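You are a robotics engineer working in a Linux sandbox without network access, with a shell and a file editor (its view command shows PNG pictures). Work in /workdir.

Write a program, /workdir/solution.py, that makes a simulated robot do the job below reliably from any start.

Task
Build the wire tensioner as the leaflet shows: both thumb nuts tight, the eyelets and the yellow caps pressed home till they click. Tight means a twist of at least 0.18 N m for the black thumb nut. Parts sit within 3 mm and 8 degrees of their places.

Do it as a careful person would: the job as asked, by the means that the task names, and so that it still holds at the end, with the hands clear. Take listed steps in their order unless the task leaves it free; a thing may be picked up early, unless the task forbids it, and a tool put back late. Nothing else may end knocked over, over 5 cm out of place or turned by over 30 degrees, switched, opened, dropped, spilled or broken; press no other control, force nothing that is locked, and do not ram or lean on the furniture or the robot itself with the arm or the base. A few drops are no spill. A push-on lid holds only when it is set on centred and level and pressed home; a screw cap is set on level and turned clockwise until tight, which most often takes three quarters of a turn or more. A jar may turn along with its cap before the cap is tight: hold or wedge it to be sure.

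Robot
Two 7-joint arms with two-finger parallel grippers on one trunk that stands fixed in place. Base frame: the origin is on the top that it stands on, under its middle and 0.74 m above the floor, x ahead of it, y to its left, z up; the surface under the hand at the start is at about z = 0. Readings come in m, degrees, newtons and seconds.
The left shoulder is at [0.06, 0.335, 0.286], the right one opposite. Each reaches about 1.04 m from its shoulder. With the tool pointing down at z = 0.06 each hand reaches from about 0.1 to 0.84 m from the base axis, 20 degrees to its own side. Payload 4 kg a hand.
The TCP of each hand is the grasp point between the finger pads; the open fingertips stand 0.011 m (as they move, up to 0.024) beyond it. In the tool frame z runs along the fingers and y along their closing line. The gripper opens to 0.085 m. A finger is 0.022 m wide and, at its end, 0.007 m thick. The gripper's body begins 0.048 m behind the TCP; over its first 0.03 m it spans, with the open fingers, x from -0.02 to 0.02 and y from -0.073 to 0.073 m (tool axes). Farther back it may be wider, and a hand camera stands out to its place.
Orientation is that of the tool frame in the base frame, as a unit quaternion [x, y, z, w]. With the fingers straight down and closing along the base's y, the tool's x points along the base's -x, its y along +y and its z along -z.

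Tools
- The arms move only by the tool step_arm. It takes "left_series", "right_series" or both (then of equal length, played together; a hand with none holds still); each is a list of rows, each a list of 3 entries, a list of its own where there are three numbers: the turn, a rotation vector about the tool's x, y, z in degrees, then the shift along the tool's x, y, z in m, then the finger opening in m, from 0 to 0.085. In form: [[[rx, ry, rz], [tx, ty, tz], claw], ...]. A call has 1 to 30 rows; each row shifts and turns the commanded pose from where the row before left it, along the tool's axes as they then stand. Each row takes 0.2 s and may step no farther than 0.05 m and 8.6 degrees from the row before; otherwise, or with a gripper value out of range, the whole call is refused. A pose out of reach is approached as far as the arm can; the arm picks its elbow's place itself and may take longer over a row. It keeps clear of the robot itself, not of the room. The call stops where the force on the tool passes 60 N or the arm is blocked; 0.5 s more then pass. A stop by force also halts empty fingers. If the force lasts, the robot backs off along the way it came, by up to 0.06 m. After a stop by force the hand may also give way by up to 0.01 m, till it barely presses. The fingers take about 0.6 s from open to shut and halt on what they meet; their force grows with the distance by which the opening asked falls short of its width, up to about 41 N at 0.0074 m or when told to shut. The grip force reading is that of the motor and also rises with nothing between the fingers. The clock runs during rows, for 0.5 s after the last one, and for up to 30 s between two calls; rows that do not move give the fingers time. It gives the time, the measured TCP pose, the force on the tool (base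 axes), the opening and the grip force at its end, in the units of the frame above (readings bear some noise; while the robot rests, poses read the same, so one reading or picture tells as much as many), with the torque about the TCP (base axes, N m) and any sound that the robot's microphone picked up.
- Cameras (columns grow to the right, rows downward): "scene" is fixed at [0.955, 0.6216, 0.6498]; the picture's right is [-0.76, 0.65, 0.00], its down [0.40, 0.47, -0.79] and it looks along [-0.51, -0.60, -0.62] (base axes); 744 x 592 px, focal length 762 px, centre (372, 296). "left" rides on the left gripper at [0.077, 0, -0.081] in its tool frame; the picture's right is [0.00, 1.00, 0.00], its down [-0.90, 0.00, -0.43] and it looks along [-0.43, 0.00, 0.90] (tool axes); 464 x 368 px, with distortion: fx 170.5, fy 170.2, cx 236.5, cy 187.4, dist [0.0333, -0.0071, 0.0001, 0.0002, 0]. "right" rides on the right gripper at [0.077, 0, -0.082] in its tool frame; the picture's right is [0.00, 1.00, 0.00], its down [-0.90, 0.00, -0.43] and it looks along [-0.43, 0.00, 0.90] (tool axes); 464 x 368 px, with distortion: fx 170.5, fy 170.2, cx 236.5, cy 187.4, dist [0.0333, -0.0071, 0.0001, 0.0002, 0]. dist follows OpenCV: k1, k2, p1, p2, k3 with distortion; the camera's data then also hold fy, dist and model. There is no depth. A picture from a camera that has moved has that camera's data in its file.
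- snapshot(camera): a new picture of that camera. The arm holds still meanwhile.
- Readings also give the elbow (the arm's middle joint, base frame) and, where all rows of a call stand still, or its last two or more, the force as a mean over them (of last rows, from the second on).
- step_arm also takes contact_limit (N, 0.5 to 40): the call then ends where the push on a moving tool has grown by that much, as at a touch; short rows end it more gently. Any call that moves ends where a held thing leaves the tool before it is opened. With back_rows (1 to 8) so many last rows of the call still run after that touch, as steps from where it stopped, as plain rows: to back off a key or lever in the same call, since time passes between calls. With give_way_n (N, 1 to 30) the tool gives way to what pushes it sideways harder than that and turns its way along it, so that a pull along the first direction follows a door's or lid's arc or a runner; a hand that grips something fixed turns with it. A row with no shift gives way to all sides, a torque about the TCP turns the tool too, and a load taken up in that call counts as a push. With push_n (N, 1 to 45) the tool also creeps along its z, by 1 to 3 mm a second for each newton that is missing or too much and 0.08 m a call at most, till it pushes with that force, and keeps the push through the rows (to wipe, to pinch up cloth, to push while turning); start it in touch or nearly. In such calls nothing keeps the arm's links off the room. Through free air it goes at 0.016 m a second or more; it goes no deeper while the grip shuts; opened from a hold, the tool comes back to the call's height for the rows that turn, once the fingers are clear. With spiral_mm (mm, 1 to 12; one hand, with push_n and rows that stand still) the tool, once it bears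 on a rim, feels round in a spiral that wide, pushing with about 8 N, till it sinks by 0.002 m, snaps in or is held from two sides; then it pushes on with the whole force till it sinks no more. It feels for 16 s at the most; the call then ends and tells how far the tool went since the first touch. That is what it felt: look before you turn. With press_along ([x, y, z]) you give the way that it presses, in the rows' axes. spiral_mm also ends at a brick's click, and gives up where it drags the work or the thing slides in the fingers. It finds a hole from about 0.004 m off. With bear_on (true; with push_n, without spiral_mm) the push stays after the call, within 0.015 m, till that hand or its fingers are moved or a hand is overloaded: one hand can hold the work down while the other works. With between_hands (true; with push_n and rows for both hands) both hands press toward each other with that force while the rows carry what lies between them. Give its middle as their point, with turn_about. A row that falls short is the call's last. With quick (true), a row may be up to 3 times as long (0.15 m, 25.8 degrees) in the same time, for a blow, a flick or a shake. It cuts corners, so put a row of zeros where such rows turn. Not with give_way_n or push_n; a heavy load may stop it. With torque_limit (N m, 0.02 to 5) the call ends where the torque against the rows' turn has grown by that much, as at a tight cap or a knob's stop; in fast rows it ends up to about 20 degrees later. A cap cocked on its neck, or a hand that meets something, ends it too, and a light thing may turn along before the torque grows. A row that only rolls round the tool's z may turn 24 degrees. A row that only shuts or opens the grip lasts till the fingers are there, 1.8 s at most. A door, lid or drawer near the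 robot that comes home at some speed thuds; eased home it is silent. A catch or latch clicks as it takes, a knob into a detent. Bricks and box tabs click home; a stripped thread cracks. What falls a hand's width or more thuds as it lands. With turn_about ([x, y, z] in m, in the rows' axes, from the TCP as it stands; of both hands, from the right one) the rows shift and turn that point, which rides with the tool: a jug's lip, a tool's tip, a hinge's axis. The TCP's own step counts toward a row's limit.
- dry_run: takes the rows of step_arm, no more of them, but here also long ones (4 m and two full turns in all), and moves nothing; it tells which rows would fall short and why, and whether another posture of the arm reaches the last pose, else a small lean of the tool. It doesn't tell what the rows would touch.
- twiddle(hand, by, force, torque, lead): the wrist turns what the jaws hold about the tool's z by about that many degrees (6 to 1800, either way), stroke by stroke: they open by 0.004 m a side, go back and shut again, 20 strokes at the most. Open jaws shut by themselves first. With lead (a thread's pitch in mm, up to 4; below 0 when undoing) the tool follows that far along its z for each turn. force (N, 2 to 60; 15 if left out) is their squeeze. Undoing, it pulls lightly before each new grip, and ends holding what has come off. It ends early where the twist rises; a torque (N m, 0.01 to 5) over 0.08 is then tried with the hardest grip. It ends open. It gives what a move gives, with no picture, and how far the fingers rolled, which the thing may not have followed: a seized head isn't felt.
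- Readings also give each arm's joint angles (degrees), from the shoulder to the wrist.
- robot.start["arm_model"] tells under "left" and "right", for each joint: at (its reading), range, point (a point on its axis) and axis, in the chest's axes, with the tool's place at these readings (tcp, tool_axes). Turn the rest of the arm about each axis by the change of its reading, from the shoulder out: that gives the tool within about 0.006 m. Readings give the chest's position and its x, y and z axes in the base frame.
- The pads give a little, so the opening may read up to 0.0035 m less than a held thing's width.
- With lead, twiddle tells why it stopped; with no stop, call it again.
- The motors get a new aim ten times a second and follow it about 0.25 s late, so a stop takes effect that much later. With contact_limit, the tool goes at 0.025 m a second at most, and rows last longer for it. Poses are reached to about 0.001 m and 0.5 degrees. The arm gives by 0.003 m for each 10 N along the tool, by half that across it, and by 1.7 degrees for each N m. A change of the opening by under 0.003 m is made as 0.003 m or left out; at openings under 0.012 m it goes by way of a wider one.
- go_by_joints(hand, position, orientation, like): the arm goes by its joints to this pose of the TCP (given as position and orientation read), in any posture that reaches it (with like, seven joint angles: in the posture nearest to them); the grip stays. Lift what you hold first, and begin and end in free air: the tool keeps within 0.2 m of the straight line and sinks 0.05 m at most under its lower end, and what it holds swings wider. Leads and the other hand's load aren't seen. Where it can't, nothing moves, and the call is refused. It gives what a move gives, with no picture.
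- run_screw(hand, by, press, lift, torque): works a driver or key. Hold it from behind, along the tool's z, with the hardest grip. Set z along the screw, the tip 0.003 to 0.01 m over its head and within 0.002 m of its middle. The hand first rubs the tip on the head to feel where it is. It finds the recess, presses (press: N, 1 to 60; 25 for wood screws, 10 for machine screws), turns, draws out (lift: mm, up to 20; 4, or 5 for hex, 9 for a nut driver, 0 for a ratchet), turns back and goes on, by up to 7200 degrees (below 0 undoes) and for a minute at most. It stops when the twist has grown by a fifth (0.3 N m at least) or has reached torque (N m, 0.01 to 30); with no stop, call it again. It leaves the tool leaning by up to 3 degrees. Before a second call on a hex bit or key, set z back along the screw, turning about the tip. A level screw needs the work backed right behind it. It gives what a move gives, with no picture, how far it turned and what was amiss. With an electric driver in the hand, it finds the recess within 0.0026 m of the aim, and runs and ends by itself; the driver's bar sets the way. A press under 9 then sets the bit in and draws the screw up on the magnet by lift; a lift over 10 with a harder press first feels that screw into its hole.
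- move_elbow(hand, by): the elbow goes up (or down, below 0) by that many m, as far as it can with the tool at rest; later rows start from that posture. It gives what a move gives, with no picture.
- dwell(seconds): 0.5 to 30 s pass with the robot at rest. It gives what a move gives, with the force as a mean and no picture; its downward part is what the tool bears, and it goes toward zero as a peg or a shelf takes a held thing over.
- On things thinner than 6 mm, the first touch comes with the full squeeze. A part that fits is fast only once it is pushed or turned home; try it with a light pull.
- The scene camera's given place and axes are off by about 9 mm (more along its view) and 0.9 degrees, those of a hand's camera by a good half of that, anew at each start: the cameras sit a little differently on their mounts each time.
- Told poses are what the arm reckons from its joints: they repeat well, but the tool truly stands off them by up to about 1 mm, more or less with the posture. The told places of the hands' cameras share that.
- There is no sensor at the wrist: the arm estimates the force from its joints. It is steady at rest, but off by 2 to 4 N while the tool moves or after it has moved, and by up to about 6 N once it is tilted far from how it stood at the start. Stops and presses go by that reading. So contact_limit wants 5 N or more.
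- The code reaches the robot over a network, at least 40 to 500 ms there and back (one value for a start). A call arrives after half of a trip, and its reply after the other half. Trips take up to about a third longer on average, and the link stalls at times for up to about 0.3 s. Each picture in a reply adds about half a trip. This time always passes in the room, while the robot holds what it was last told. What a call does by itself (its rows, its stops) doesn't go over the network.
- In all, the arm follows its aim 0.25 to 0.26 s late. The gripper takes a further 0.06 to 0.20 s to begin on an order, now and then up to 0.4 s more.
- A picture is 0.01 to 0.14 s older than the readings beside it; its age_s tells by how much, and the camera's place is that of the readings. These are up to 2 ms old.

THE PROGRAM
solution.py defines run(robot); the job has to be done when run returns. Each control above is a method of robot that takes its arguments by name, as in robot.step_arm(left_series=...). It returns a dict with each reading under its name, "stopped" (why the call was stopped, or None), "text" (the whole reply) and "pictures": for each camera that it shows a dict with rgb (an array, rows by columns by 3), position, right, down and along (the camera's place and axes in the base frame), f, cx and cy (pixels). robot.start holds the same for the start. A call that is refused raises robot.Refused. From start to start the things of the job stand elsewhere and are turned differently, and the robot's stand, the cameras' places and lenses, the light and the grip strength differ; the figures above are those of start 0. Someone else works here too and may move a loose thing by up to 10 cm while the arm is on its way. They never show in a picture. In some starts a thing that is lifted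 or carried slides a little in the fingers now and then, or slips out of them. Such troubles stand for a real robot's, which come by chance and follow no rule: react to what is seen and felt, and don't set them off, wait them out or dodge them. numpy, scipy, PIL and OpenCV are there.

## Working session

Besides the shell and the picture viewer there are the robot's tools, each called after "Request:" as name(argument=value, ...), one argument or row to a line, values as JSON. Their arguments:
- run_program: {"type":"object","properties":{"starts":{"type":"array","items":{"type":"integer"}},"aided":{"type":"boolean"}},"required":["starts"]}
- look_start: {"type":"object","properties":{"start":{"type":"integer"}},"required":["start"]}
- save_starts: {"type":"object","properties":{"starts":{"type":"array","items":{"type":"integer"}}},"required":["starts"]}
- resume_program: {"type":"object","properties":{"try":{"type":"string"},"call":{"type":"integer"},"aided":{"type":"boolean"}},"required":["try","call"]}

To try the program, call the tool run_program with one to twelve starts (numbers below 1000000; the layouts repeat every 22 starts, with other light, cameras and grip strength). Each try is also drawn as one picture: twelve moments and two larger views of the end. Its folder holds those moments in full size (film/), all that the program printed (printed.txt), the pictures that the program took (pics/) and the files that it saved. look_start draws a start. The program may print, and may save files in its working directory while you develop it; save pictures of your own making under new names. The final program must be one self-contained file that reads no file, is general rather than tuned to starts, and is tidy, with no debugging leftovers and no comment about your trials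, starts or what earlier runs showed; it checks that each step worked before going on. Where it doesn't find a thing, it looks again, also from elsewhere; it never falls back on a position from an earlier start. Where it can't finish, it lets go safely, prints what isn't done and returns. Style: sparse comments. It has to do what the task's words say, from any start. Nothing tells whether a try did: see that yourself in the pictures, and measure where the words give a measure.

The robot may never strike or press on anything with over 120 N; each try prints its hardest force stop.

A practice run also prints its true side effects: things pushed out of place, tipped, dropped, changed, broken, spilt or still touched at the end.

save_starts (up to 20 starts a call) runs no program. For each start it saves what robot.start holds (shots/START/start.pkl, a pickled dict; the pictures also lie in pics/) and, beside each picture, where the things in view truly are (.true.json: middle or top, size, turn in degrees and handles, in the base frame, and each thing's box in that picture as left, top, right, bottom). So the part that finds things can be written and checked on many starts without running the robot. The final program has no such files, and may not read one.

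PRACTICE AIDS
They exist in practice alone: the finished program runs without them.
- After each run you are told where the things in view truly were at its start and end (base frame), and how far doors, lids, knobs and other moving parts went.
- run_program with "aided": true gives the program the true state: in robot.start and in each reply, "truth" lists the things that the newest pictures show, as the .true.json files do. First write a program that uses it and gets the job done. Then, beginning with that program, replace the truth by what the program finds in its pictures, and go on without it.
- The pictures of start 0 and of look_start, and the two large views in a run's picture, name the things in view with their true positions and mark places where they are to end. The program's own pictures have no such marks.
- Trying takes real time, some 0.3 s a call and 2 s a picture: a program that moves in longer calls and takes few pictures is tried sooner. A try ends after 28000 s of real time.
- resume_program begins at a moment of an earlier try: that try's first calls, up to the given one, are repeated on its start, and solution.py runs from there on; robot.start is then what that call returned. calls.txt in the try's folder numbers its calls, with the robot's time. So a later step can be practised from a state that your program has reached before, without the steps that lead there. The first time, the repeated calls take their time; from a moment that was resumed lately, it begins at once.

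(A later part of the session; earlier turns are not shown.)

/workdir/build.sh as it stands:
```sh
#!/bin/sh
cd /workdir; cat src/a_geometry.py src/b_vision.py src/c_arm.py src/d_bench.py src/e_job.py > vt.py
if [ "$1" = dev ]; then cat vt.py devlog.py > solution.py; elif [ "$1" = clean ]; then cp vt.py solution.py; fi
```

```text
truly, at the end (base frame, m): tensioner plate middle [0.449, -0.054, 0.029], turned 0.0 degrees; steel pressure disc middle [0.374, -0.088, 0.046], turned 73.0 degrees; white wiper pad middle [0.374, -0.089, 0.037], turned 179.0 degrees; white wiper pad middle [0.374, -0.089, 0.027], turned 149.0 degrees; steel pressure disc middle [0.374, -0.089, 0.018], turned 88.0 degrees; tension wheel middle [0.437, -0.024, 0.022], turned 158.0 degrees; orange dancer arm middle [0.535, -0.042, 0.028], turned -55.0 degrees; pink guide pulley middle [0.479, -0.096, 0.02], turned -20.0 degrees; pink guide pulley middle [0.56, -0.078, 0.029], turned 151.0 degrees; black thumb nut middle [0.437, -0.024, 0.039], turned 71.0 degrees; black thumb nut middle [0.374, -0.089, 0.058], turned 166.0 degrees; yellow retaining cap middle [0.577, 0.046, 0.007], turned 106.0 degrees; yellow retaining cap middle [0.426, 0.074, 0.008], turned -90.0 degrees; yellow retaining cap middle [0.89, 0.046, 0.007], turned -71.0 degrees; red wire eyelet middle [0.317, -0.089, 0.023], turned -1.0 degrees; red wire eyelet middle [0.581, -0.004, 0.023], turned 179.0 degrees
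[147] * dropped the eyelet
[149] the eyelet slipped out of the fingers
[159] the eyelet needs another grip
[186] no clear way for the left arm
[312] * dropped the pad
[314] the pad slipped out of the fingers
[332] the lower pad has not stayed on
[1038] * dropped the cap
[1040] the cap slipped out of the fingers
[1052] * dropped the cap
[1054] the cap slipped out of the fingers
[1067] the cap needs another grip
[1089] that is no cap
[1096] the fingers missed the cap
[1099] the cap needs another grip
[1106] the cap is not where it was
[1110] that is no cap
[1112] the cap needs another grip
[1124] the cap is not where it was
[1128] the cap needs another grip
[1140] the cap needs another grip
[1145] the cap needs another grip
[1154] the cap needs another grip
[1159] the cap needs another grip
[1173] the cap needs another grip
[1181] not done: cap over the plate pulley, cap on the pivot, cap on the dancer arm

start 82: the program ran to its end; ended at 1459 s after 952 calls; force stops 0; side effects: none; picture: runs/031_start82/film.png
truly, at the start (base frame, m): tensioner plate middle [0.452, 0.172, 0.029], turned -11.0 degrees; steel pressure disc middle [0.762, 0.156, 0.004], turned 45.0 degrees; white wiper pad middle [0.836, 0.184, 0.005], turned 11.0 degrees; white wiper pad middle [0.538, -0.032, 0.005], turned 71.0 degrees; steel pressure disc middle [0.437, -0.023, 0.004], turned 142.0 degrees; tension wheel middle [0.721, 0.012, 0.008], turned 88.0 degrees; orange dancer arm middle [0.075, 0.106, 0.016], turned -122.0 degrees; pink guide pulley middle [0.287, -0.034, 0.006], turned -131.0 degrees; pink guide pulley middle [0.149, 0.117, 0.006], turned 20.0 degrees; black thumb nut middle [0.515, -0.086, 0.008], turned 175.0 degrees; black thumb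 nut middle [0.743, -0.077, 0.008], turned -47.0 degrees; yellow retaining cap middle [0.397, -0.15, 0.007], turned 38.0 degrees; yellow retaining cap middle [0.273, 0.038, 0.007], turned 4.0 degrees; yellow retaining cap middle [0.205, -0.051, 0.007], turned 171.0 degrees; red wire eyelet middle [0.605, -0.11, 0.007], turned 47.0 degrees; red wire eyelet middle [0.607, 0.008, 0.007], turned 71.0 degrees
truly, at the end (base frame, m): tensioner plate middle [0.452, 0.17, 0.029], turned -11.0 degrees; steel pressure disc middle [0.372, 0.15, 0.046], turned -26.0 degrees; white wiper pad middle [0.372, 0.15, 0.037], turned -78.0 degrees; white wiper pad middle [0.372, 0.15, 0.027], turned 113.0 degrees; steel pressure disc middle [0.372, 0.15, 0.018], turned 162.0 degrees; tension wheel middle [0.447, 0.202, 0.022], turned -12.0 degrees; orange dancer arm middle [0.539, 0.164, 0.028], turned -66.0 degrees; pink guide pulley middle [0.287, -0.034, 0.006], turned -131.0 degrees; pink guide pulley middle [0.474, 0.123, 0.02], turned -95.0 degrees; black thumb nut middle [0.372, 0.15, 0.058], turned 139.0 degrees; black thumb nut middle [0.446, 0.202, 0.039], turned 95.0 degrees; yellow retaining cap middle [0.397, -0.15, 0.007], turned 38.0 degrees; yellow retaining cap middle [0.273, 0.038, 0.007], turned 4.0 degrees; yellow retaining cap middle [0.205, -0.051, 0.007], turned 171.0 degrees; red wire eyelet middle [0.316, 0.161, 0.023], turned -11.0 degrees; red wire eyelet middle [0.591, 0.195, 0.023], turned -11.0 degrees
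[64] the right arm was held up: stopped in row 22 (right hand): the arm was blocked (upper arm on something outside); the commanded pose is now the measured one
[98] * dropped the eyelet
[100] the eyelet slipped out of the fingers
[115] the fingers missed the eyelet
[123] the eyelet needs another grip
[127] the eyelet is not where it was
[358] * dropped the pad
[360] the pad slipped out of the fingers
[398] the disc is not where it was
[404] the disc is not where it was
[409] the disc is not where it was
[415] the disc is not where it was
[421] the disc is not where it was
[426] the disc is not where it was
[431] the disc is not where it was
[436] the disc is not where it was
[442] the disc is not where it was
[447] the disc is not where it was
[452] the disc is not where it was
[458] the disc is not where it was
[463] the disc is not where it was
[509] * dropped the disc
[511] the disc slipped out of the fingers
[516] that is no disc
[867] * dropped the nut
[869] the nut slipped out of the fingers
[878] the thumb nut over the wheel has not stayed on
[1136] the lever is not where it was
[1225] found no pulley that can be taken and fitted
[1244] found no pulley that can be taken and fitted
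[1259] found no pulley that can be taken and fitted
[1278] found no pulley that can be taken and fitted
[1293] found no pulley that can be taken and fitted
[1308] found no pulley that can be taken and fitted
[1322] found no pulley that can be taken and fitted
[1337] found no pulley that can be taken and fitted
[1352] found no pulley that can be taken and fitted
[1367] found no pulley that can be taken and fitted
[1381] found no pulley that can be taken and fitted
[1396] found no pulley that can be taken and fitted
[1410] found no pulley that can be taken and fitted
[1424] found no pulley that can be taken and fitted
[1438] found no pulley that can be taken and fitted
[1452] found no pulley that can be taken and fitted
[1459] not done: pulley on the dancer arm, cap over the plate pulley, cap on the pivot, cap on the dancer arm

start 66: the program ran to its end; ended at 1629 s after 893 calls; force stops 0; side effects: none; picture: runs/031_start66/film.png
truly, at the start (base frame, m): tensioner plate middle [0.466, 0.102, 0.029], turned -9.0 degrees; steel pressure disc middle [0.683, 0.038, 0.004], turned 153.0 degrees; white wiper pad middle [0.495, -0.097, 0.005], turned -147.0 degrees; white wiper pad middle [0.772, 0.129, 0.005], turned 168.0 degrees; steel pressure disc middle [0.595, -0.065, 0.004], turned 114.0 degrees; tension wheel middle [0.798, -0.007, 0.008], turned -75.0 degrees; orange dancer arm middle [0.193, 0.242, 0.016], turned 140.0 degrees; pink guide pulley middle [0.247, 0.002, 0.006], turned -42.0 degrees; pink guide pulley middle [0.192, 0.125, 0.006], turned 137.0 degrees; black thumb nut middle [0.614, 0.283, 0.008], turned -116.0 degrees; black thumb nut middle [0.526, -0.035, 0.008], turned -145.0 degrees; yellow retaining cap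 middle [0.145, 0.169, 0.007], turned -5.0 degrees; yellow retaining cap middle [0.25, 0.113, 0.007], turned 28.0 degrees; yellow retaining cap middle [0.279, -0.148, 0.007], turned -19.0 degrees; red wire eyelet middle [0.074, -0.056, 0.007], turned 48.0 degrees; red wire eyelet middle [0.155, -0.018, 0.007], turned 91.0 degrees
truly, at the end (base frame, m): tensioner plate middle [0.466, 0.101, 0.029], turned -8.0 degrees; steel pressure disc middle [0.386, 0.077, 0.018], turned 145.0 degrees; white wiper pad middle [0.387, 0.077, 0.027], turned -155.0 degrees; white wiper pad middle [0.386, 0.078, 0.037], turned 53.0 degrees; steel pressure disc middle [0.386, 0.077, 0.046], turned 126.0 degrees; tension wheel middle [0.458, 0.132, 0.022], turned 66.0 degrees; orange dancer arm middle [0.552, 0.099, 0.028], turned -63.0 degrees; pink guide pulley middle [0.572, 0.06, 0.029], turned 14.0 degrees; pink guide pulley middle [0.489, 0.055, 0.02], turned 99.0 degrees; black thumb nut middle [0.458, 0.132, 0.039], turned -132.0 degrees; black thumb nut middle [0.386, 0.077, 0.058], turned 93.0 degrees; yellow retaining cap middle [0.45, -0.024, 0.008], turned -60.0 degrees; yellow retaining cap middle [0.489, 0.055, 0.033], turned 6.0 degrees; yellow retaining cap middle [0.534, 0.136, 0.029], turned 4.0 degrees; red wire eyelet middle [0.604, 0.131, 0.023], turned 172.0 degrees; red wire eyelet middle [0.33, 0.085, 0.023], turned 171.0 degrees
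[109] * dropped the eyelet
[111] the eyelet slipped out of the fingers
[337] that is a disc
[351] * dropped the pad
[353] the pad slipped out of the fingers
[375] the lower pad has not stayed on
[379] the pad needs another grip
[523] * dropped the disc
[525] the disc slipped out of the fingers
[1243] * dropped the cap
[1245] the cap slipped out of the fingers
[1254] the cap needs another grip
[1291] the cap needs another grip
[1341] the cap needs another grip
[1370] the cap needs another grip
[1374] the cap needs another grip
[1379] the cap needs another grip
[1442] the cap needs another grip
[1449] the cap needs another grip
[1456] that is no cap
[1461] the cap needs another grip
[1492] the cap needs another grip
[1495] the cap needs another grip
[1521] the cap needs another grip
[1524] the cap needs another grip
[1549] the cap needs another grip
[1574] the cap needs another grip
[1598] the cap needs another grip
[1624] the cap needs another grip
[1628] not done: cap on the dancer arm

start 68: the program ran to its end; ended at 1461 s after 1035 calls; force stops 0; side effects: none; picture: runs/031_start68/film.png
truly, at the start (base frame, m): tensioner plate middle [0.55, -0.055, 0.029], turned 0.0 degrees; steel pressure disc middle [0.362, -0.029, 0.004], turned 167.0 degrees; white wiper pad middle [0.333, -0.107, 0.005], turned -15.0 degrees; white wiper pad middle [0.478, -0.179, 0.005], turned -100.0 degrees; steel pressure disc middle [0.475, -0.291, 0.004], turned -44.0 degrees; tension wheel middle [0.49, 0.145, 0.008], turned -153.0 degrees; orange dancer arm middle [0.735, 0.139, 0.016], turned 96.0 degrees; pink guide pulley middle [0.632, 0.173, 0.006], turned -111.0 degrees; pink guide pulley middle [0.831, 0.04, 0.006], turned -118.0 degrees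; black thumb nut middle [0.314, 0.029, 0.008], turned 7.0 degrees; black thumb nut middle [0.259, 0.019, 0.008], turned 64.0 degrees; yellow retaining cap middle [0.601, -0.199, 0.007], turned 5.0 degrees; yellow retaining cap middle [0.534, 0.074, 0.007], turned 60.0 degrees; yellow retaining cap middle [0.756, -0.213, 0.007], turned 156.0 degrees; red wire eyelet middle [0.69, -0.19, 0.007], turned -171.0 degrees; red wire eyelet middle [0.786, -0.07, 0.007], turned -25.0 degrees
truly, at the end (base frame, m): tensioner plate middle [0.548, -0.054, 0.029], turned 0.0 degrees; steel pressure disc middle [0.473, -0.09, 0.018], turned 152.0 degrees; white wiper pad middle [0.473, -0.089, 0.037], turned 0.0 degrees; white wiper pad middle [0.473, -0.09, 0.027], turned -90.0 degrees; steel pressure disc middle [0.472, -0.089, 0.046], turned 82.0 degrees; tension wheel middle [0.536, -0.025, 0.022], turned -154.0 degrees; orange dancer arm middle [0.633, -0.043, 0.028], turned -56.0 degrees; pink guide pulley middle [0.426, 0.075, 0.006], turned -165.0 degrees; pink guide pulley middle [0.491, 0.042, 0.006], turned -11.0 degrees; black thumb nut middle [0.473, -0.089, 0.058], turned -61.0 degrees; black thumb nut middle [0.536, -0.024, 0.039], turned 37.0 degrees; yellow retaining cap middle [0.601, -0.199, 0.007], turned 5.0 degrees; yellow retaining cap middle [0.534, 0.074, 0.007], turned 60.0 degrees; yellow retaining cap middle [0.756, -0.213, 0.007], turned 156.0 degrees; red wire eyelet middle [0.679, -0.004, 0.023], turned 179.0 degrees; red wire eyelet middle [0.416, -0.089, 0.023], turned 0.0 degrees
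[235] the disc is not where it was
[252] * dropped the disc
[254] the disc slipped out of the fingers
[271] the upper steel disc has not stayed on
[820] the pulley needs another grip
[881] found no grip with which to fit the pulley on the plate
[935] found no grip with which to fit the pulley on the plate
[986] found no grip with which to fit the pulley on the plate
[1021] the pulley needs another grip
[1075] found no grip with which to fit the pulley on the plate
[1128] found no grip with which to fit the pulley on the plate
[1182] found no grip with which to fit the pulley on the plate
[1239] found no grip with which to fit the pulley on the plate
[1292] found no grip with which to fit the pulley on the plate
[1343] found no grip with which to fit the pulley on the plate
[1362] the pulley needs another grip
[1399] the pulley needs another grip
[1440] the pulley needs another grip
[1442] the pulley is not where it was
[1453] * dropped the pulley
[1455] the pulley slipped out of the fingers
[1461] not done: pulley on the plate, pulley on the dancer arm, cap over the plate pulley, cap on the pivot, cap on the dancer arm

start 70: the program ran to its end; ended at 1623 s after 797 calls; force stops 0; side effects: none; picture: runs/031_start70/film.png
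truly, at the start (base frame, m): tensioner plate middle [0.295, 0.0, 0.029], turned -90.0 degrees; steel pressure disc middle [0.418, 0.365, 0.004], turned -22.0 degrees; white wiper pad middle [0.163, 0.308, 0.005], turned 61.0 degrees; white wiper pad middle [0.259, 0.324, 0.005], turned 103.0 degrees; steel pressure disc middle [0.189, 0.206, 0.004], turned -160.0 degrees; tension wheel middle [0.513, 0.151, 0.008], turned 14.0 degrees; orange dancer arm middle [0.11, 0.028, 0.016], turned -121.0 degrees; pink guide pulley middle [0.121, -0.157, 0.006], turned 2.0 degrees; pink guide pulley middle [0.465, 0.013, 0.006], turned -53.0 degrees; black thumb nut middle [0.166, 0.145, 0.008], turned -29.0 degrees; black thumb nut middle [0.366, -0.217, 0.008], turned -117.0 degrees; yellow retaining cap middle [0.136, -0.287, 0.007], turned 33.0 degrees; yellow retaining cap middle [0.281, -0.306, 0.007], turned -97.0 degrees; yellow retaining cap middle [0.401, -0.268, 0.007], turned -138.0 degrees; red wire eyelet middle [0.178, 0.078, 0.007], turned 102.0 degrees; red wire eyelet middle [0.437, -0.191, 0.007], turned 174.0 degrees
truly, at the end (base frame, m): tensioner plate middle [0.295, -0.001, 0.029], turned -90.0 degrees; steel pressure disc middle [0.26, 0.074, 0.046], turned 70.0 degrees; white wiper pad middle [0.26, 0.074, 0.037], turned 89.0 degrees; white wiper pad middle [0.26, 0.074, 0.027], turned 87.0 degrees; steel pressure disc middle [0.26, 0.075, 0.018], turned -173.0 degrees; tension wheel middle [0.325, 0.012, 0.022], turned 16.0 degrees; orange dancer arm middle [0.305, -0.086, 0.028], turned -146.0 degrees; pink guide pulley middle [0.27, -0.11, 0.029], turned -39.0 degrees; pink guide pulley middle [0.253, -0.03, 0.02], turned -69.0 degrees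; black thumb nut middle [0.325, 0.011, 0.039], turned -28.0 degrees; black thumb nut middle [0.26, 0.074, 0.058], turned 119.0 degrees; yellow retaining cap middle [0.339, -0.063, 0.029], turned 31.0 degrees; yellow retaining cap middle [0.38, -0.004, 0.007], turned -169.0 degrees; yellow retaining cap middle [0.252, -0.031, 0.033], turned -139.0 degrees; red wire eyelet middle [0.26, 0.131, 0.023], turned 91.0 degrees; red wire eyelet middle [0.345, -0.133, 0.023], turned -89.0 degrees
[206] * dropped the eyelet
[208] the eyelet slipped out of the fingers
[214] found no eyelet that can be taken and fitted
[236] found no eyelet that can be taken and fitted
[256] found no eyelet that can be taken and fitted
[283] the eyelet needs another grip
[376] * dropped the disc
[379] the disc slipped out of the fingers
[1307] * dropped the cap
[1309] the cap slipped out of the fingers
[1387] * dropped the cap
[1389] the cap slipped out of the fingers
[1398] the cap needs another grip
[1410] the cap needs another grip
[1495] the cap needs another grip
[1510] the cap needs another grip
[1522] the fingers missed the cap
[1537] the cap is not where it was
[1541] the cap needs another grip
[1544] the cap needs another grip
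[1551] that is no cap
[1558] the cap needs another grip
[1562] the cap is not where it was
[1566] the cap needs another grip
[1578] the cap needs another grip
[1594] the cap needs another grip
[1598] that is no cap
[1603] the cap needs another grip
[1609] the cap is not where it was
[1615] the cap needs another grip
[1623] not done: cap on the dancer arm
```

```bash
cd /workdir; ./build.sh dev; echo ==82; grep -n -B6 -A3 "held up" runs/031_start82/log.txt | cut -c1-330; grep -n "BEARINGS" runs/031_start82/log.txt | cut -c1-400;  grep -n -B12 -A6 -m1 "found no pulley" runs/031_start82/log.txt | cut -c1-220; echo ==68; grep -n -B3 -A24 -m1 "pulley needs another" runs/031_start68/log.txt | cut -c1-200
```

```text
==82
17-[26 51s]   located 4 (453.5,171.0,0.0 y-11.2) [-1.7 -2.8 -4.4] [-0.29 -0.52  0.55]
18-[27 57s]   flew right (678,-110,260 h20 t25) [34, 34, 25, 76, -21, 49, 15]
19-[28 57s] BEARINGS (512.0,-234.3,0.0 y-87.4) eyelet 608,5; wheel 723,10; pad 538,-35; pulley 152,118; cap 275,39; plain 667,411; lever 76,108; cap 207,-47; cap 397,-148; disc 437,-23; nut 517,-86; pulley 288,-33; plain 687,405; eyelet 606,-112; yellow 435,507; plain 357,489; nut 744,-79; plain 353,-69; plain 560,414; disc 766,
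20-[28 57s] STEP eyelet in the IN slot real 52
21-[28 57s]   pick right eyelet (607.9,5.1,0.0 y70.0) (603,-10,25 h70 t50) direct e3.2 s0.85 w0.61
22-[29 64s]     step_arm {} (599.0,-27.5,171.1 y72.6) F [0.3, -3.0, 2.0] op 0.0352 q  ['the right upper arm leant on something, up to 46 N', 'hardest press of base, trunk or arm so far: 42 N', 'stops so far: 1', 'stopped in row 22 (right hand): the arm was blocked (upper arm on something outside)']
23:[29 64s] !! the right arm was held up: stopped in row 22 (right hand): the arm was blocked (upper arm on something outside); the commanded pose is now the measured one
24-[29 64s] STEP eyelet in the IN slot real 57
25-[29 64s]   pick right eyelet (607.9,5.1,0.0 y70.0) (607,1,25 h70 t0) aside e3.7 s0.85 w0.61
26-[30 66s]     step_arm {} (607.0,1.4,106.2 y69.6) F [0.7, -0.8, 1.7] op 0.0352 q  ['hardest press of base, trunk or arm so far: 42 N', 'stops so far: 1']
19:[28 57s] BEARINGS (512.0,-234.3,0.0 y-87.4) eyelet 608,5; wheel 723,10; pad 538,-35; pulley 152,118; cap 275,39; plain 667,411; lever 76,108; cap 207,-47; cap 397,-148; disc 437,-23; nut 517,-86; pulley 288,-33; plain 687,405; eyelet 606,-112; yellow 435,507; plain 357,489; nut 744,-79; plain 353,-69; plain 560,414; disc 766,153; pad 840,182
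839-[559 1218s]     step_arm {} (475.3,122.3,62.0 y49.0) F [0.6, -1.3, 0.8] op 0.0315 q  ['hardest press of base, trunk or arm so far: 42 N', 'stops so far: 1']
840-[560 1221s]     step_arm {'contact_limit': 6} (475.3,122.3,38.1 y49.0) F [-1.3, -4.2, 4.8] op 0.0315 q  ['hardest press of base, trunk or arm so far: 42 N', 'stops so far: 1']
841-[560 1221s]     feel free [0.1 0.1 1.9] F 4.8
842-[560 1221s]     threaded True [ 0.1  0.2 -0.1] rest 0.0 entry 20.0
843-[560 1221s]     let go, part at (475.6,122.5,13.9 y49.0)
844-[561 1223s]     step_arm {} (475.3,122.2,38.0 y49.0) F [-0.2, -3.4, 0.9] op 0.0456 q  ['hardest press of base, trunk or arm so far: 42 N', 'stops so far: 1']
845-[562 1224s]     step_arm {} (475.0,121.7,67.2 y49.0) F [1.2, -0.2, 0.4] op 0.0456 q  ['hardest press of base, trunk or arm so far: 42 N', 'stops so far: 1']
846-[563 1225s]     step_arm {} (475.3,121.7,123.4 y49.0) F [1.7, -1.4, 1.5] op 0.0456 q  ['hardest press of base, trunk or arm so far: 42 N', 'stops so far: 1']
847-[563 1225s]   flew right (475,122,123 h49 t0) [56, 51, 20, 64, -16, 68, 12]
848-[564 1225s]     plate (454.2,169.4,0.0 y-11.2) [([0.452, 0.17], -11.0)] uncovered  lever (0.3,-0.5,0.0 y-0.5)
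849-[564 1225s]     height 0.7(0.91)
850-[564 1225s] STEP pulley on the dancer arm real 1767
851:[564 1225s] !! found no pulley that can be taken and fitted
852-[564 1225s] STEP pulley on the dancer arm real 1767
853-[567 1230s]     step_arm {} (471.4,156.3,168.5 y164.8) F [1.4, -0.4, 0.7] op 0.0456 q  ['hardest press of base, trunk or arm so far: 42 N', 'stops so far: 1']
854-[567 1230s]   flew right (471,156,168 h165 t0) [47, 52, -6, 51, 5, 78, 113]
855-[569 1234s]     step_arm {} (414.6,67.5,218.7 y74.7) F [2.1, -1.7, 0.6] op 0.0456 q  ['hardest press of base, trunk or arm so far: 42 N', 'stops so far: 1']
856-[569 1234s]   flew right (415,68,219 h75 t20) [48, 24, 9, 97, -22, 44, 48]
857-[571 1238s]     step_arm {} (408.2,155.1,168.7 y15.2) F [1.1, -2.4, 0.9] op 0.0456 q  ['hardest press of base, trunk or arm so far: 42 N', 'stops so far: 1']
==68
222-[306 816s] STEP pulley on the plate real 1353
223-[306 816s]   pick left pulley (631.6,173.8,0.0 y-0.0) (632,174,25 h30 t0) aside e3.9 s1.00 w0.92
224-[307 820s]   flew left (631,173,105 h30 t0) [19, 48, 8, 70, -7, 61, -41]
225:[308 820s] !! the pulley needs another grip
226-[308 820s] STEP pulley on the plate real 1356
227-[308 820s]   pick left pulley (631.2,173.9,0.0 y0.0) (631,171,27 h-105 t-15) aside e4.1 s0.97 w0.92
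228-[309 826s]   flew left (628,162,105 h-105 t-15) [17, 52, -16, 67, 30, 68, 65]
229-[311 827s]   flew left (631,171,53 h-105 t-15) [16, 55, -15, 70, 31, 62, 64]
230-[312 830s]     feel free [-0.5 -0.9 -1.1] F 1.2
231-[314 833s]   took (631.6,173.2,0.0 y-0.0) s0.97 op 31.6 in hand [-1.7  0.  -0.9]
232-[315 836s]   flew left (463,67,104 h-30 t-15) [30, 46, -6, 78, 3, 71, -5]
233-[317 838s]   flew left (453,73,52 h-30 t-15) [30, 49, -5, 83, 3, 63, -6]
234-[318 841s]     feel free [-0. -0.  1.] F 1.8
235-[318 841s]     let go, part at (450.0,75.1,0.0 y-29.8)
236-[321 844s]   flew left (462,68,104 h-30 t-15) [30, 46, -5, 78, 3, 71, -5]
237-[322 844s]   aside (462,68,104 h-30 t-15)
238-[322 844s]   pick left pulley (449.3,75.8,0.0 y-0.0) (452,74,27 h-30 t-15) aside e3.8 s1.00 w0.97
239-[323 846s]   flew left (461,69,106 h-30 t-15) [29, 46, -6, 79, 3, 71, -5]
240-[325 847s]   flew left (452,74,52 h-30 t-15) [30, 49, -5, 84, 4, 63, -6]
241-[326 850s]     feel free [-0.2  0.5 -0.7] F 2.1
242-[328 852s]   took (449.1,75.6,0.0 y0.0) s0.97 op 31.6 in hand [ 0.4  0.  -0.4]
243-[329 854s]   flew left (358,-8,104 h-45 t-15) [42, 43, -10, 86, 6, 67, -8]
244-[331 856s]   flew left (353,-2,51 h-45 t-15) [42, 47, -9, 89, 6, 59, -9]
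245-[332 858s]     feel free [-0.7 -0.4  1.1] F 0.4
246-[332 858s]     let go, part at (349.5,-0.4,0.1 y-45.2)
247-[335 862s]   flew left (359,-9,106 h-45 t-15) [42, 43, -10, 85, 6, 67, -8]
248-[336 862s]   aside (359,-9,106 h-45 t-15)
249-[336 862s]   pick left pulley (349.5,-0.5,0.0 y-0.0) (351,-2,27 h-45 t-15) aside e3.9 s0.97 w1.00
```

```bash
cd /workdir && wc -l src/* && cat src/a_geometry.py
```

```text
  299 src/a_geometry.py
  368 src/b_vision.py
  284 src/c_arm.py
  123 src/d_bench.py
  656 src/e_job.py
 1730 total
"""Builds the wire tensioner: finds the plate and the parts with the cameras and fits them in the leaflet's order."""
from collections import Counter
from contextlib import suppress
from dataclasses import dataclass
from itertools import chain as concatenated, product

import cv2
import numpy as np
from numpy.linalg import inv, norm
from scipy.ndimage import binary_fill_holes
from scipy.spatial import Delaunay
from scipy.spatial.transform import Rotation

MM = 1e-3
cv2.setNumThreads(1)


class Retry(Exception):
    """An attempt went wrong in a way that a fresh one may mend."""


# ---------------------------------------------------------------- frames and solids

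def frame(x=0., y=0., z=0., yaw=0., pitch=0., roll=0.):
    x, y, z, yaw, pitch, roll = np.broadcast_arrays(x, y, z, yaw, pitch, roll)
    angles = np.stack([yaw, pitch, roll], -1).reshape(-1, 3)
    T = np.tile(np.eye(4), x.shape + (1, 1))
    T[..., :3, :3] = Rotation.from_euler('ZYX', angles, degrees=True).as_matrix().reshape(x.shape + (3, 3))
    T[..., :3, 3] = np.stack([x, y, z], -1)
    return T


def frame_from(position, axes):
    T = frame(*position)
    T[:3, :3] = Rotation.from_matrix(np.transpose(axes)).as_matrix()
    return T


def tool_frame(x, y, z, heading, tilt):
    """Fingers down, camera toward `heading`; a positive `tilt` swings the fingers that way."""
    return frame(x, y, z, heading, -np.asarray(tilt), 180.)


def nudge(twist):
    T = np.eye(4)
    T[:3, :3], T[:3, 3] = cv2.Rodrigues(np.asarray(twist[3:], float))[0], twist[:3]
    return T


def raised(T, dz):
    T = T.copy()
    T[..., 2, 3] += dz
    return T


def carry(T, points):
    return points @ np.swapaxes(T[..., :3, :3], -1, -2) + T[..., None, :3, 3]


def turn(A, B):
    """Rotation vector from A to B in A's axes, in degrees."""
    return Rotation.from_matrix(np.swapaxes(A[..., :3, :3], -1, -2) @ B[..., :3, :3]).as_rotvec(degrees=True)


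def gap(A, B):
    return norm(A[..., :3, 3] - B[..., :3, 3], axis=-1)


def between(A, B, share):
    return A @ nudge(np.r_[(inv(A) @ B)[:3, 3], np.radians(turn(A, B))] * share)


def yaw_of(T):
    return np.degrees(np.arctan2(T[..., 1, 0], T[..., 0, 0]))


def grid(*axes):
    return [a.ravel() for a in np.meshgrid(*axes)]


def block(x, y, length, width, bottom, top):
    """Prisms are (x, y, half length, half width, corner radius, bottom, top); given in mm."""
    return np.array([x, y, length / 2, width / 2, 0, bottom, top]) * MM


def cylinder(x, y, radius, bottom, top):
    return np.array([x, y, 0, 0, radius, bottom, top]) * MM


def distance(prism, points):
    x, y, half_length, half_width, radius, bottom, top = prism.astype(points.dtype)
    a, b = abs(points[..., 0] - x) - half_length, abs(points[..., 1] - y) - half_width
    side = np.sqrt(np.maximum(a, 0) ** 2 + np.maximum(b, 0) ** 2) + np.minimum(np.maximum(a, b), 0) - radius
    end = np.maximum(bottom - points[..., 2], points[..., 2] - top)
    return np.sqrt(np.maximum(side, 0) ** 2 + np.maximum(end, 0) ** 2) + np.minimum(np.maximum(side, end), 0)


def distance_to(solids, points):
    """Distance of each point from the nearest of the solids, each (pose, prisms, margin)."""
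    flat = points.reshape(-1, 3).astype(np.float32)
    nearest = np.ones(len(flat), np.float32)
    for pose, prisms, margin in solids:
        local = np.asfortranarray(carry(inv(pose).astype(np.float32), flat))
        for prism in prisms:
            nearest = np.minimum(nearest, distance(prism, local) - np.float32(margin))
    return nearest.reshape(points.shape[:-1])


def rim(prism, tone, count=32):
    """Samples of a prism's top edge: point, outward normal, height of the side, colour step inward."""
    x, y, half_length, half_width, radius, bottom, top = prism
    if radius:
        angle = np.arange(count) * 2 * np.pi / count
        normals = np.c_[np.cos(angle), np.sin(angle)]
        points = radius * normals
    else:
        points, normals = [], []
        for normal in np.array([(1, 0), (0, 1), (-1, 0), (0, -1)]):
            half = np.array([half_length, half_width])
            along = normal[::-1] * half
            n = max(2, round(count * norm(along) / half.sum() / 2))
            points += [normal * half + along * t for t in np.linspace(-1, 1, n + 2)[1:-1]]
            normals += [normal] * n
    ones = np.ones((len(points), 1))
    return np.c_[np.add(points, (x, y)), top * ones, normals, 0 * ones, (top - bottom) * ones, ones * tone]


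def ring(x, y, radius, height, tone, count=32):
    return rim(cylinder(x, y, radius, height, height), tone, count)


def silhouette(prisms, tone, count=32):
    edges = []
    for prism in prisms:
        edge = rim(prism, tone, count)
        beside = edge[:, :3] + (edge[:, 3:6] - (0, 0, 1)) * .3 * MM
        edges.append(edge[np.all([distance(other, beside) > 0 for other in prisms], axis=0)])
    return np.vstack(edges)


# ---------------------------------------------------------------- grips

def tip_length(opening):
    """How far the fingertips stand beyond the TCP."""
    return np.sqrt(.057 ** 2 - (opening / 2 - .006) ** 2) - .033


@dataclass
class Grip:
    """The tool's pose in a part's frame, and the width between the fingers there."""
    pose: np.ndarray
    width: float
    penalty: float

    @property
    def opening(self):
        return self.width + 13 * MM


def grips(width, tilts=(0,), headings=(0,), x=0., floor=1.7, penalty=0.):
    """Grips round the upright line through `x`, the pads' lowest corner at `floor`; given in mm."""
    found = []
    for heading, tilt in zip(*grid(headings, tilts)):
        sine, cosine = np.sin(np.radians(tilt)), np.cos(np.radians(tilt))
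        tips = frame(x * MM, yaw=heading) @ tool_frame(13 * MM * sine * cosine, 0, (floor + 11 * abs(sine)) * MM, 0, tilt)
        found.append(Grip(tips @ frame(z=-tip_length(width * MM)), width * MM, penalty + (tilt / 50) ** 2))
    return found


def pushes(top):
    """Shut fingertips flat on a part's top, or, where the hand has to lean, their lowest edge on its middle."""
    leaning = [grips(1, [tilt], x=x, floor=top, penalty=10.)[0] for tilt, x in ((-20, -6.2), (20, 6.2), (35, 2.9))]
    return grips(1, floor=top) + leaning


# ---------------------------------------------------------------- the parts (mm), each lying on z = 0

ON_GROUND, LIGHT, STEEL, DARK = (1, -.7, -.3), (1, 0, 0), (1, -.4, -.2), (-.7, -.3, 0)
BLUE_ON_GREEN, WHITE_ON_BLUE, WHITE_ON_RED = (0, -1, 1), (.6, .4, 0), (0, .5, .5)
TILTS = (-30, -15, 0, 15, 25, 35, 45, 55)


@dataclass
class Kind:
    """`turns` leave the part looking the same; it is fitted in a `fitting` grip and may be moved in a `moving` one."""
    colour: str
    length: float
    width: float
    prisms: list
    outline: np.ndarray
    turns: np.ndarray
    fitting: list
    moving: list

    @property
    def height(self):
        return self.prisms[0][6]

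    @property
    def is_round(self):
        return self.length == self.width


def round_kind(colour, diameter, height, tone, floor=1.7):
    moving = grips(diameter, TILTS, floor=floor) + grips(diameter, headings=(0, 180), x=6.5, floor=floor, penalty=1.)
    return Kind(colour, diameter, diameter, [cylinder(0, 0, diameter / 2, 0, height)],
                ring(0, 0, diameter / 2, height, tone), frame(yaw=np.arange(0, 360, 15)),
                grips(diameter, floor=floor), moving)


def eyelet_kind():
    prisms = [block(-4, 0, 32, 22, .5, 12.5), block(16, 0, 8, 11, 4, 9)]
    outline = np.vstack([silhouette(prisms[:1], ON_GROUND), silhouette(prisms, ON_GROUND, 10)[-6:],
                         ring(-10, 0, 7, 13, WHITE_ON_RED, 16)])
    # The fingers point toward the tongue, so that a quarter turn brings it down with the hand still above the plate.
    fitting = (grips(22, (45, 50, 55, 58), x=-4, penalty=-1.) + grips(22, (-30, -35, -40), [180], x=-6))
    moving = (grips(22, TILTS, (0, 180), x=-4) + grips(40, TILTS, (90, 270), penalty=.5)
              + grips(22, (0, 15), (0, 180), x=-4, floor=9, penalty=2.5))
    return Kind('red', 32, 22, prisms, outline, frame(z=np.array([0, 13 * MM]), roll=[0, 180]), fitting, moving)


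def lever_kind():
    body = [block(1, 0, 85, 16, 0, 8), cylinder(-41.5, 0, 10, 0, 10), cylinder(LEVER_PIN, 0, 8, 0, 11)]
    outline = np.vstack([silhouette(body, ON_GROUND, 28), ring(-41.5, 0, 3.5, 10, DARK, 12),
                         ring(-11.5, 0, 3.2, 8, DARK, 12)])
    moving = [grip for x in (-17, 0, 20) for grip in grips(16, TILTS, (0, 180), x=x, penalty=abs(x) / 100)]
    moving += grips(6, TILTS, range(0, 360, 30), x=LEVER_PIN, floor=13.5, penalty=2.)
    return Kind('orange', 103, 16, body + [cylinder(LEVER_PIN, 0, 3, 0, 32)], outline, frame()[None],
                grips(16, headings=(0, 180), x=-18), moving)


LEVER_PIN, THREAD_PITCH = 43.5, 1.
KINDS = {
    'eyelet': eyelet_kind(),
    'disc': round_kind('plain', 36, 8, STEEL),
    'pad': round_kind('plain', 36, 10, LIGHT, floor=2.5),
    'wheel': round_kind('plain', 56, 16, LIGHT),
    'nut': round_kind('plain', 26, 16, ON_GROUND),
    'lever': lever_kind(),
    'pulley': round_kind('pink', 32, 12, LIGHT),
    'cap': round_kind('yellow', 16, 14, LIGHT),
}
LOOKALIKE, CLICKING = ('disc', 'pad'), ('eyelet', 'cap')

# A toppled cap is taken leaning one way and put down leaning the other. Where that can't stand it up at once,
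# it is handled as if it lay otherwise.
KINDS['cap'].moving += grips(16, [50], x=-6.4, floor=1) + grips(16, [-40], x=7.7, floor=1)
TUMBLES = frame(0, 0, 7 * MM, *grid(range(0, 360, 30), (0, 90, 180, 270))) @ frame(z=-9 * MM)

PLATE_TOP = 12 * MM
POST_A, POST_B, POST_C, PIVOT, STOP_PIN = (-75, -35), (-12, 30), (30, -42), (62, 45), (79.2, 20.4)
PLATE = [block(0, 0, 300, 150, 0, 12), cylinder(*POST_A, 3, 0, 58.5), cylinder(*POST_B, 5, 0, 38.5),
         cylinder(*POST_C, 3, 0, 34), cylinder(*PIVOT, 3, 0, 30), cylinder(*STOP_PIN, 2.5, 0, 20)]
LABELS = [block(-95, 58, 85, 14.3, 12, 12), block(-132, -60, 16.3, 10.6, 12, 12), block(108, 66, 22.6, 10.6, 12, 12)]
PLATE_OUTLINE = np.vstack([rim(PLATE[0], BLUE_ON_GREEN, 120)]
                          + [rim(label, WHITE_ON_BLUE, n) for label, n in zip(LABELS, (36, 12, 12))])

LEAFLET_WIDTH, LEAFLET_DEPTH, LEAFLET_FACE, LEAFLET_SLOPE = 420, 193, 323, 55


@dataclass(eq=False)
class Step:
    """`seat` is the part's final pose on the plate or the lever; it meets its post `entry` above that
    and comes to rest `rest` above it, before it is pressed or screwed home."""
    name: str
    kind: str
    seat: np.ndarray
    entry: float
    rest: float = 0.
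    on_lever: bool = False


def on_post(name, kind, post, bottom, tip, rest=0., on_lever=False):
    return Step(name, kind, frame(post[0] * MM, post[1] * MM, bottom * MM), (tip - bottom) * MM, rest * MM, on_lever)


def in_slot(name, x, y):
    return Step(name, 'eyelet', frame((x - 6.5) * MM, y * MM, 23 * MM, pitch=90), 9 * MM, 4 * MM)


LEVER_SEAT = frame(PIVOT[0] * MM, PIVOT[1] * MM, PLATE_TOP, -55) @ frame(41.5 * MM)
STEPS = [
    in_slot('eyelet in the IN slot', -132, -35),
    in_slot('eyelet in the OUT slot', 132, 50),
    on_post('lower steel disc', 'disc', POST_A, 14, 58.5),
    on_post('lower pad', 'pad', POST_A, 22, 58.5),
    on_post('upper pad', 'pad', POST_A, 32, 58.5),
    on_post('upper steel disc', 'disc', POST_A, 42, 58.5),
    on_post('tension wheel', 'wheel', POST_B, 14, 38.5),
    on_post('thumb nut over the discs', 'nut', POST_A, 50, 58.5, 6),
    on_post('thumb nut over the wheel', 'nut', POST_B, 30, 38.5, 6),
    Step('dancer arm', 'lever', LEVER_SEAT, 18 * MM),
    on_post('pulley on the plate', 'pulley', POST_C, 14, 34),
    on_post('pulley on the dancer arm', 'pulley', (LEVER_PIN, 0), 11, 32, on_lever=True),
    on_post('cap over the plate pulley', 'cap', POST_C, 26, 34, 1.6),
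    on_post('cap on the pivot', 'cap', PIVOT, 22, 30, 1.6),
    on_post('cap on the dancer arm', 'cap', (LEVER_PIN, 0), 23, 32, 1.6, on_lever=True),
]
```

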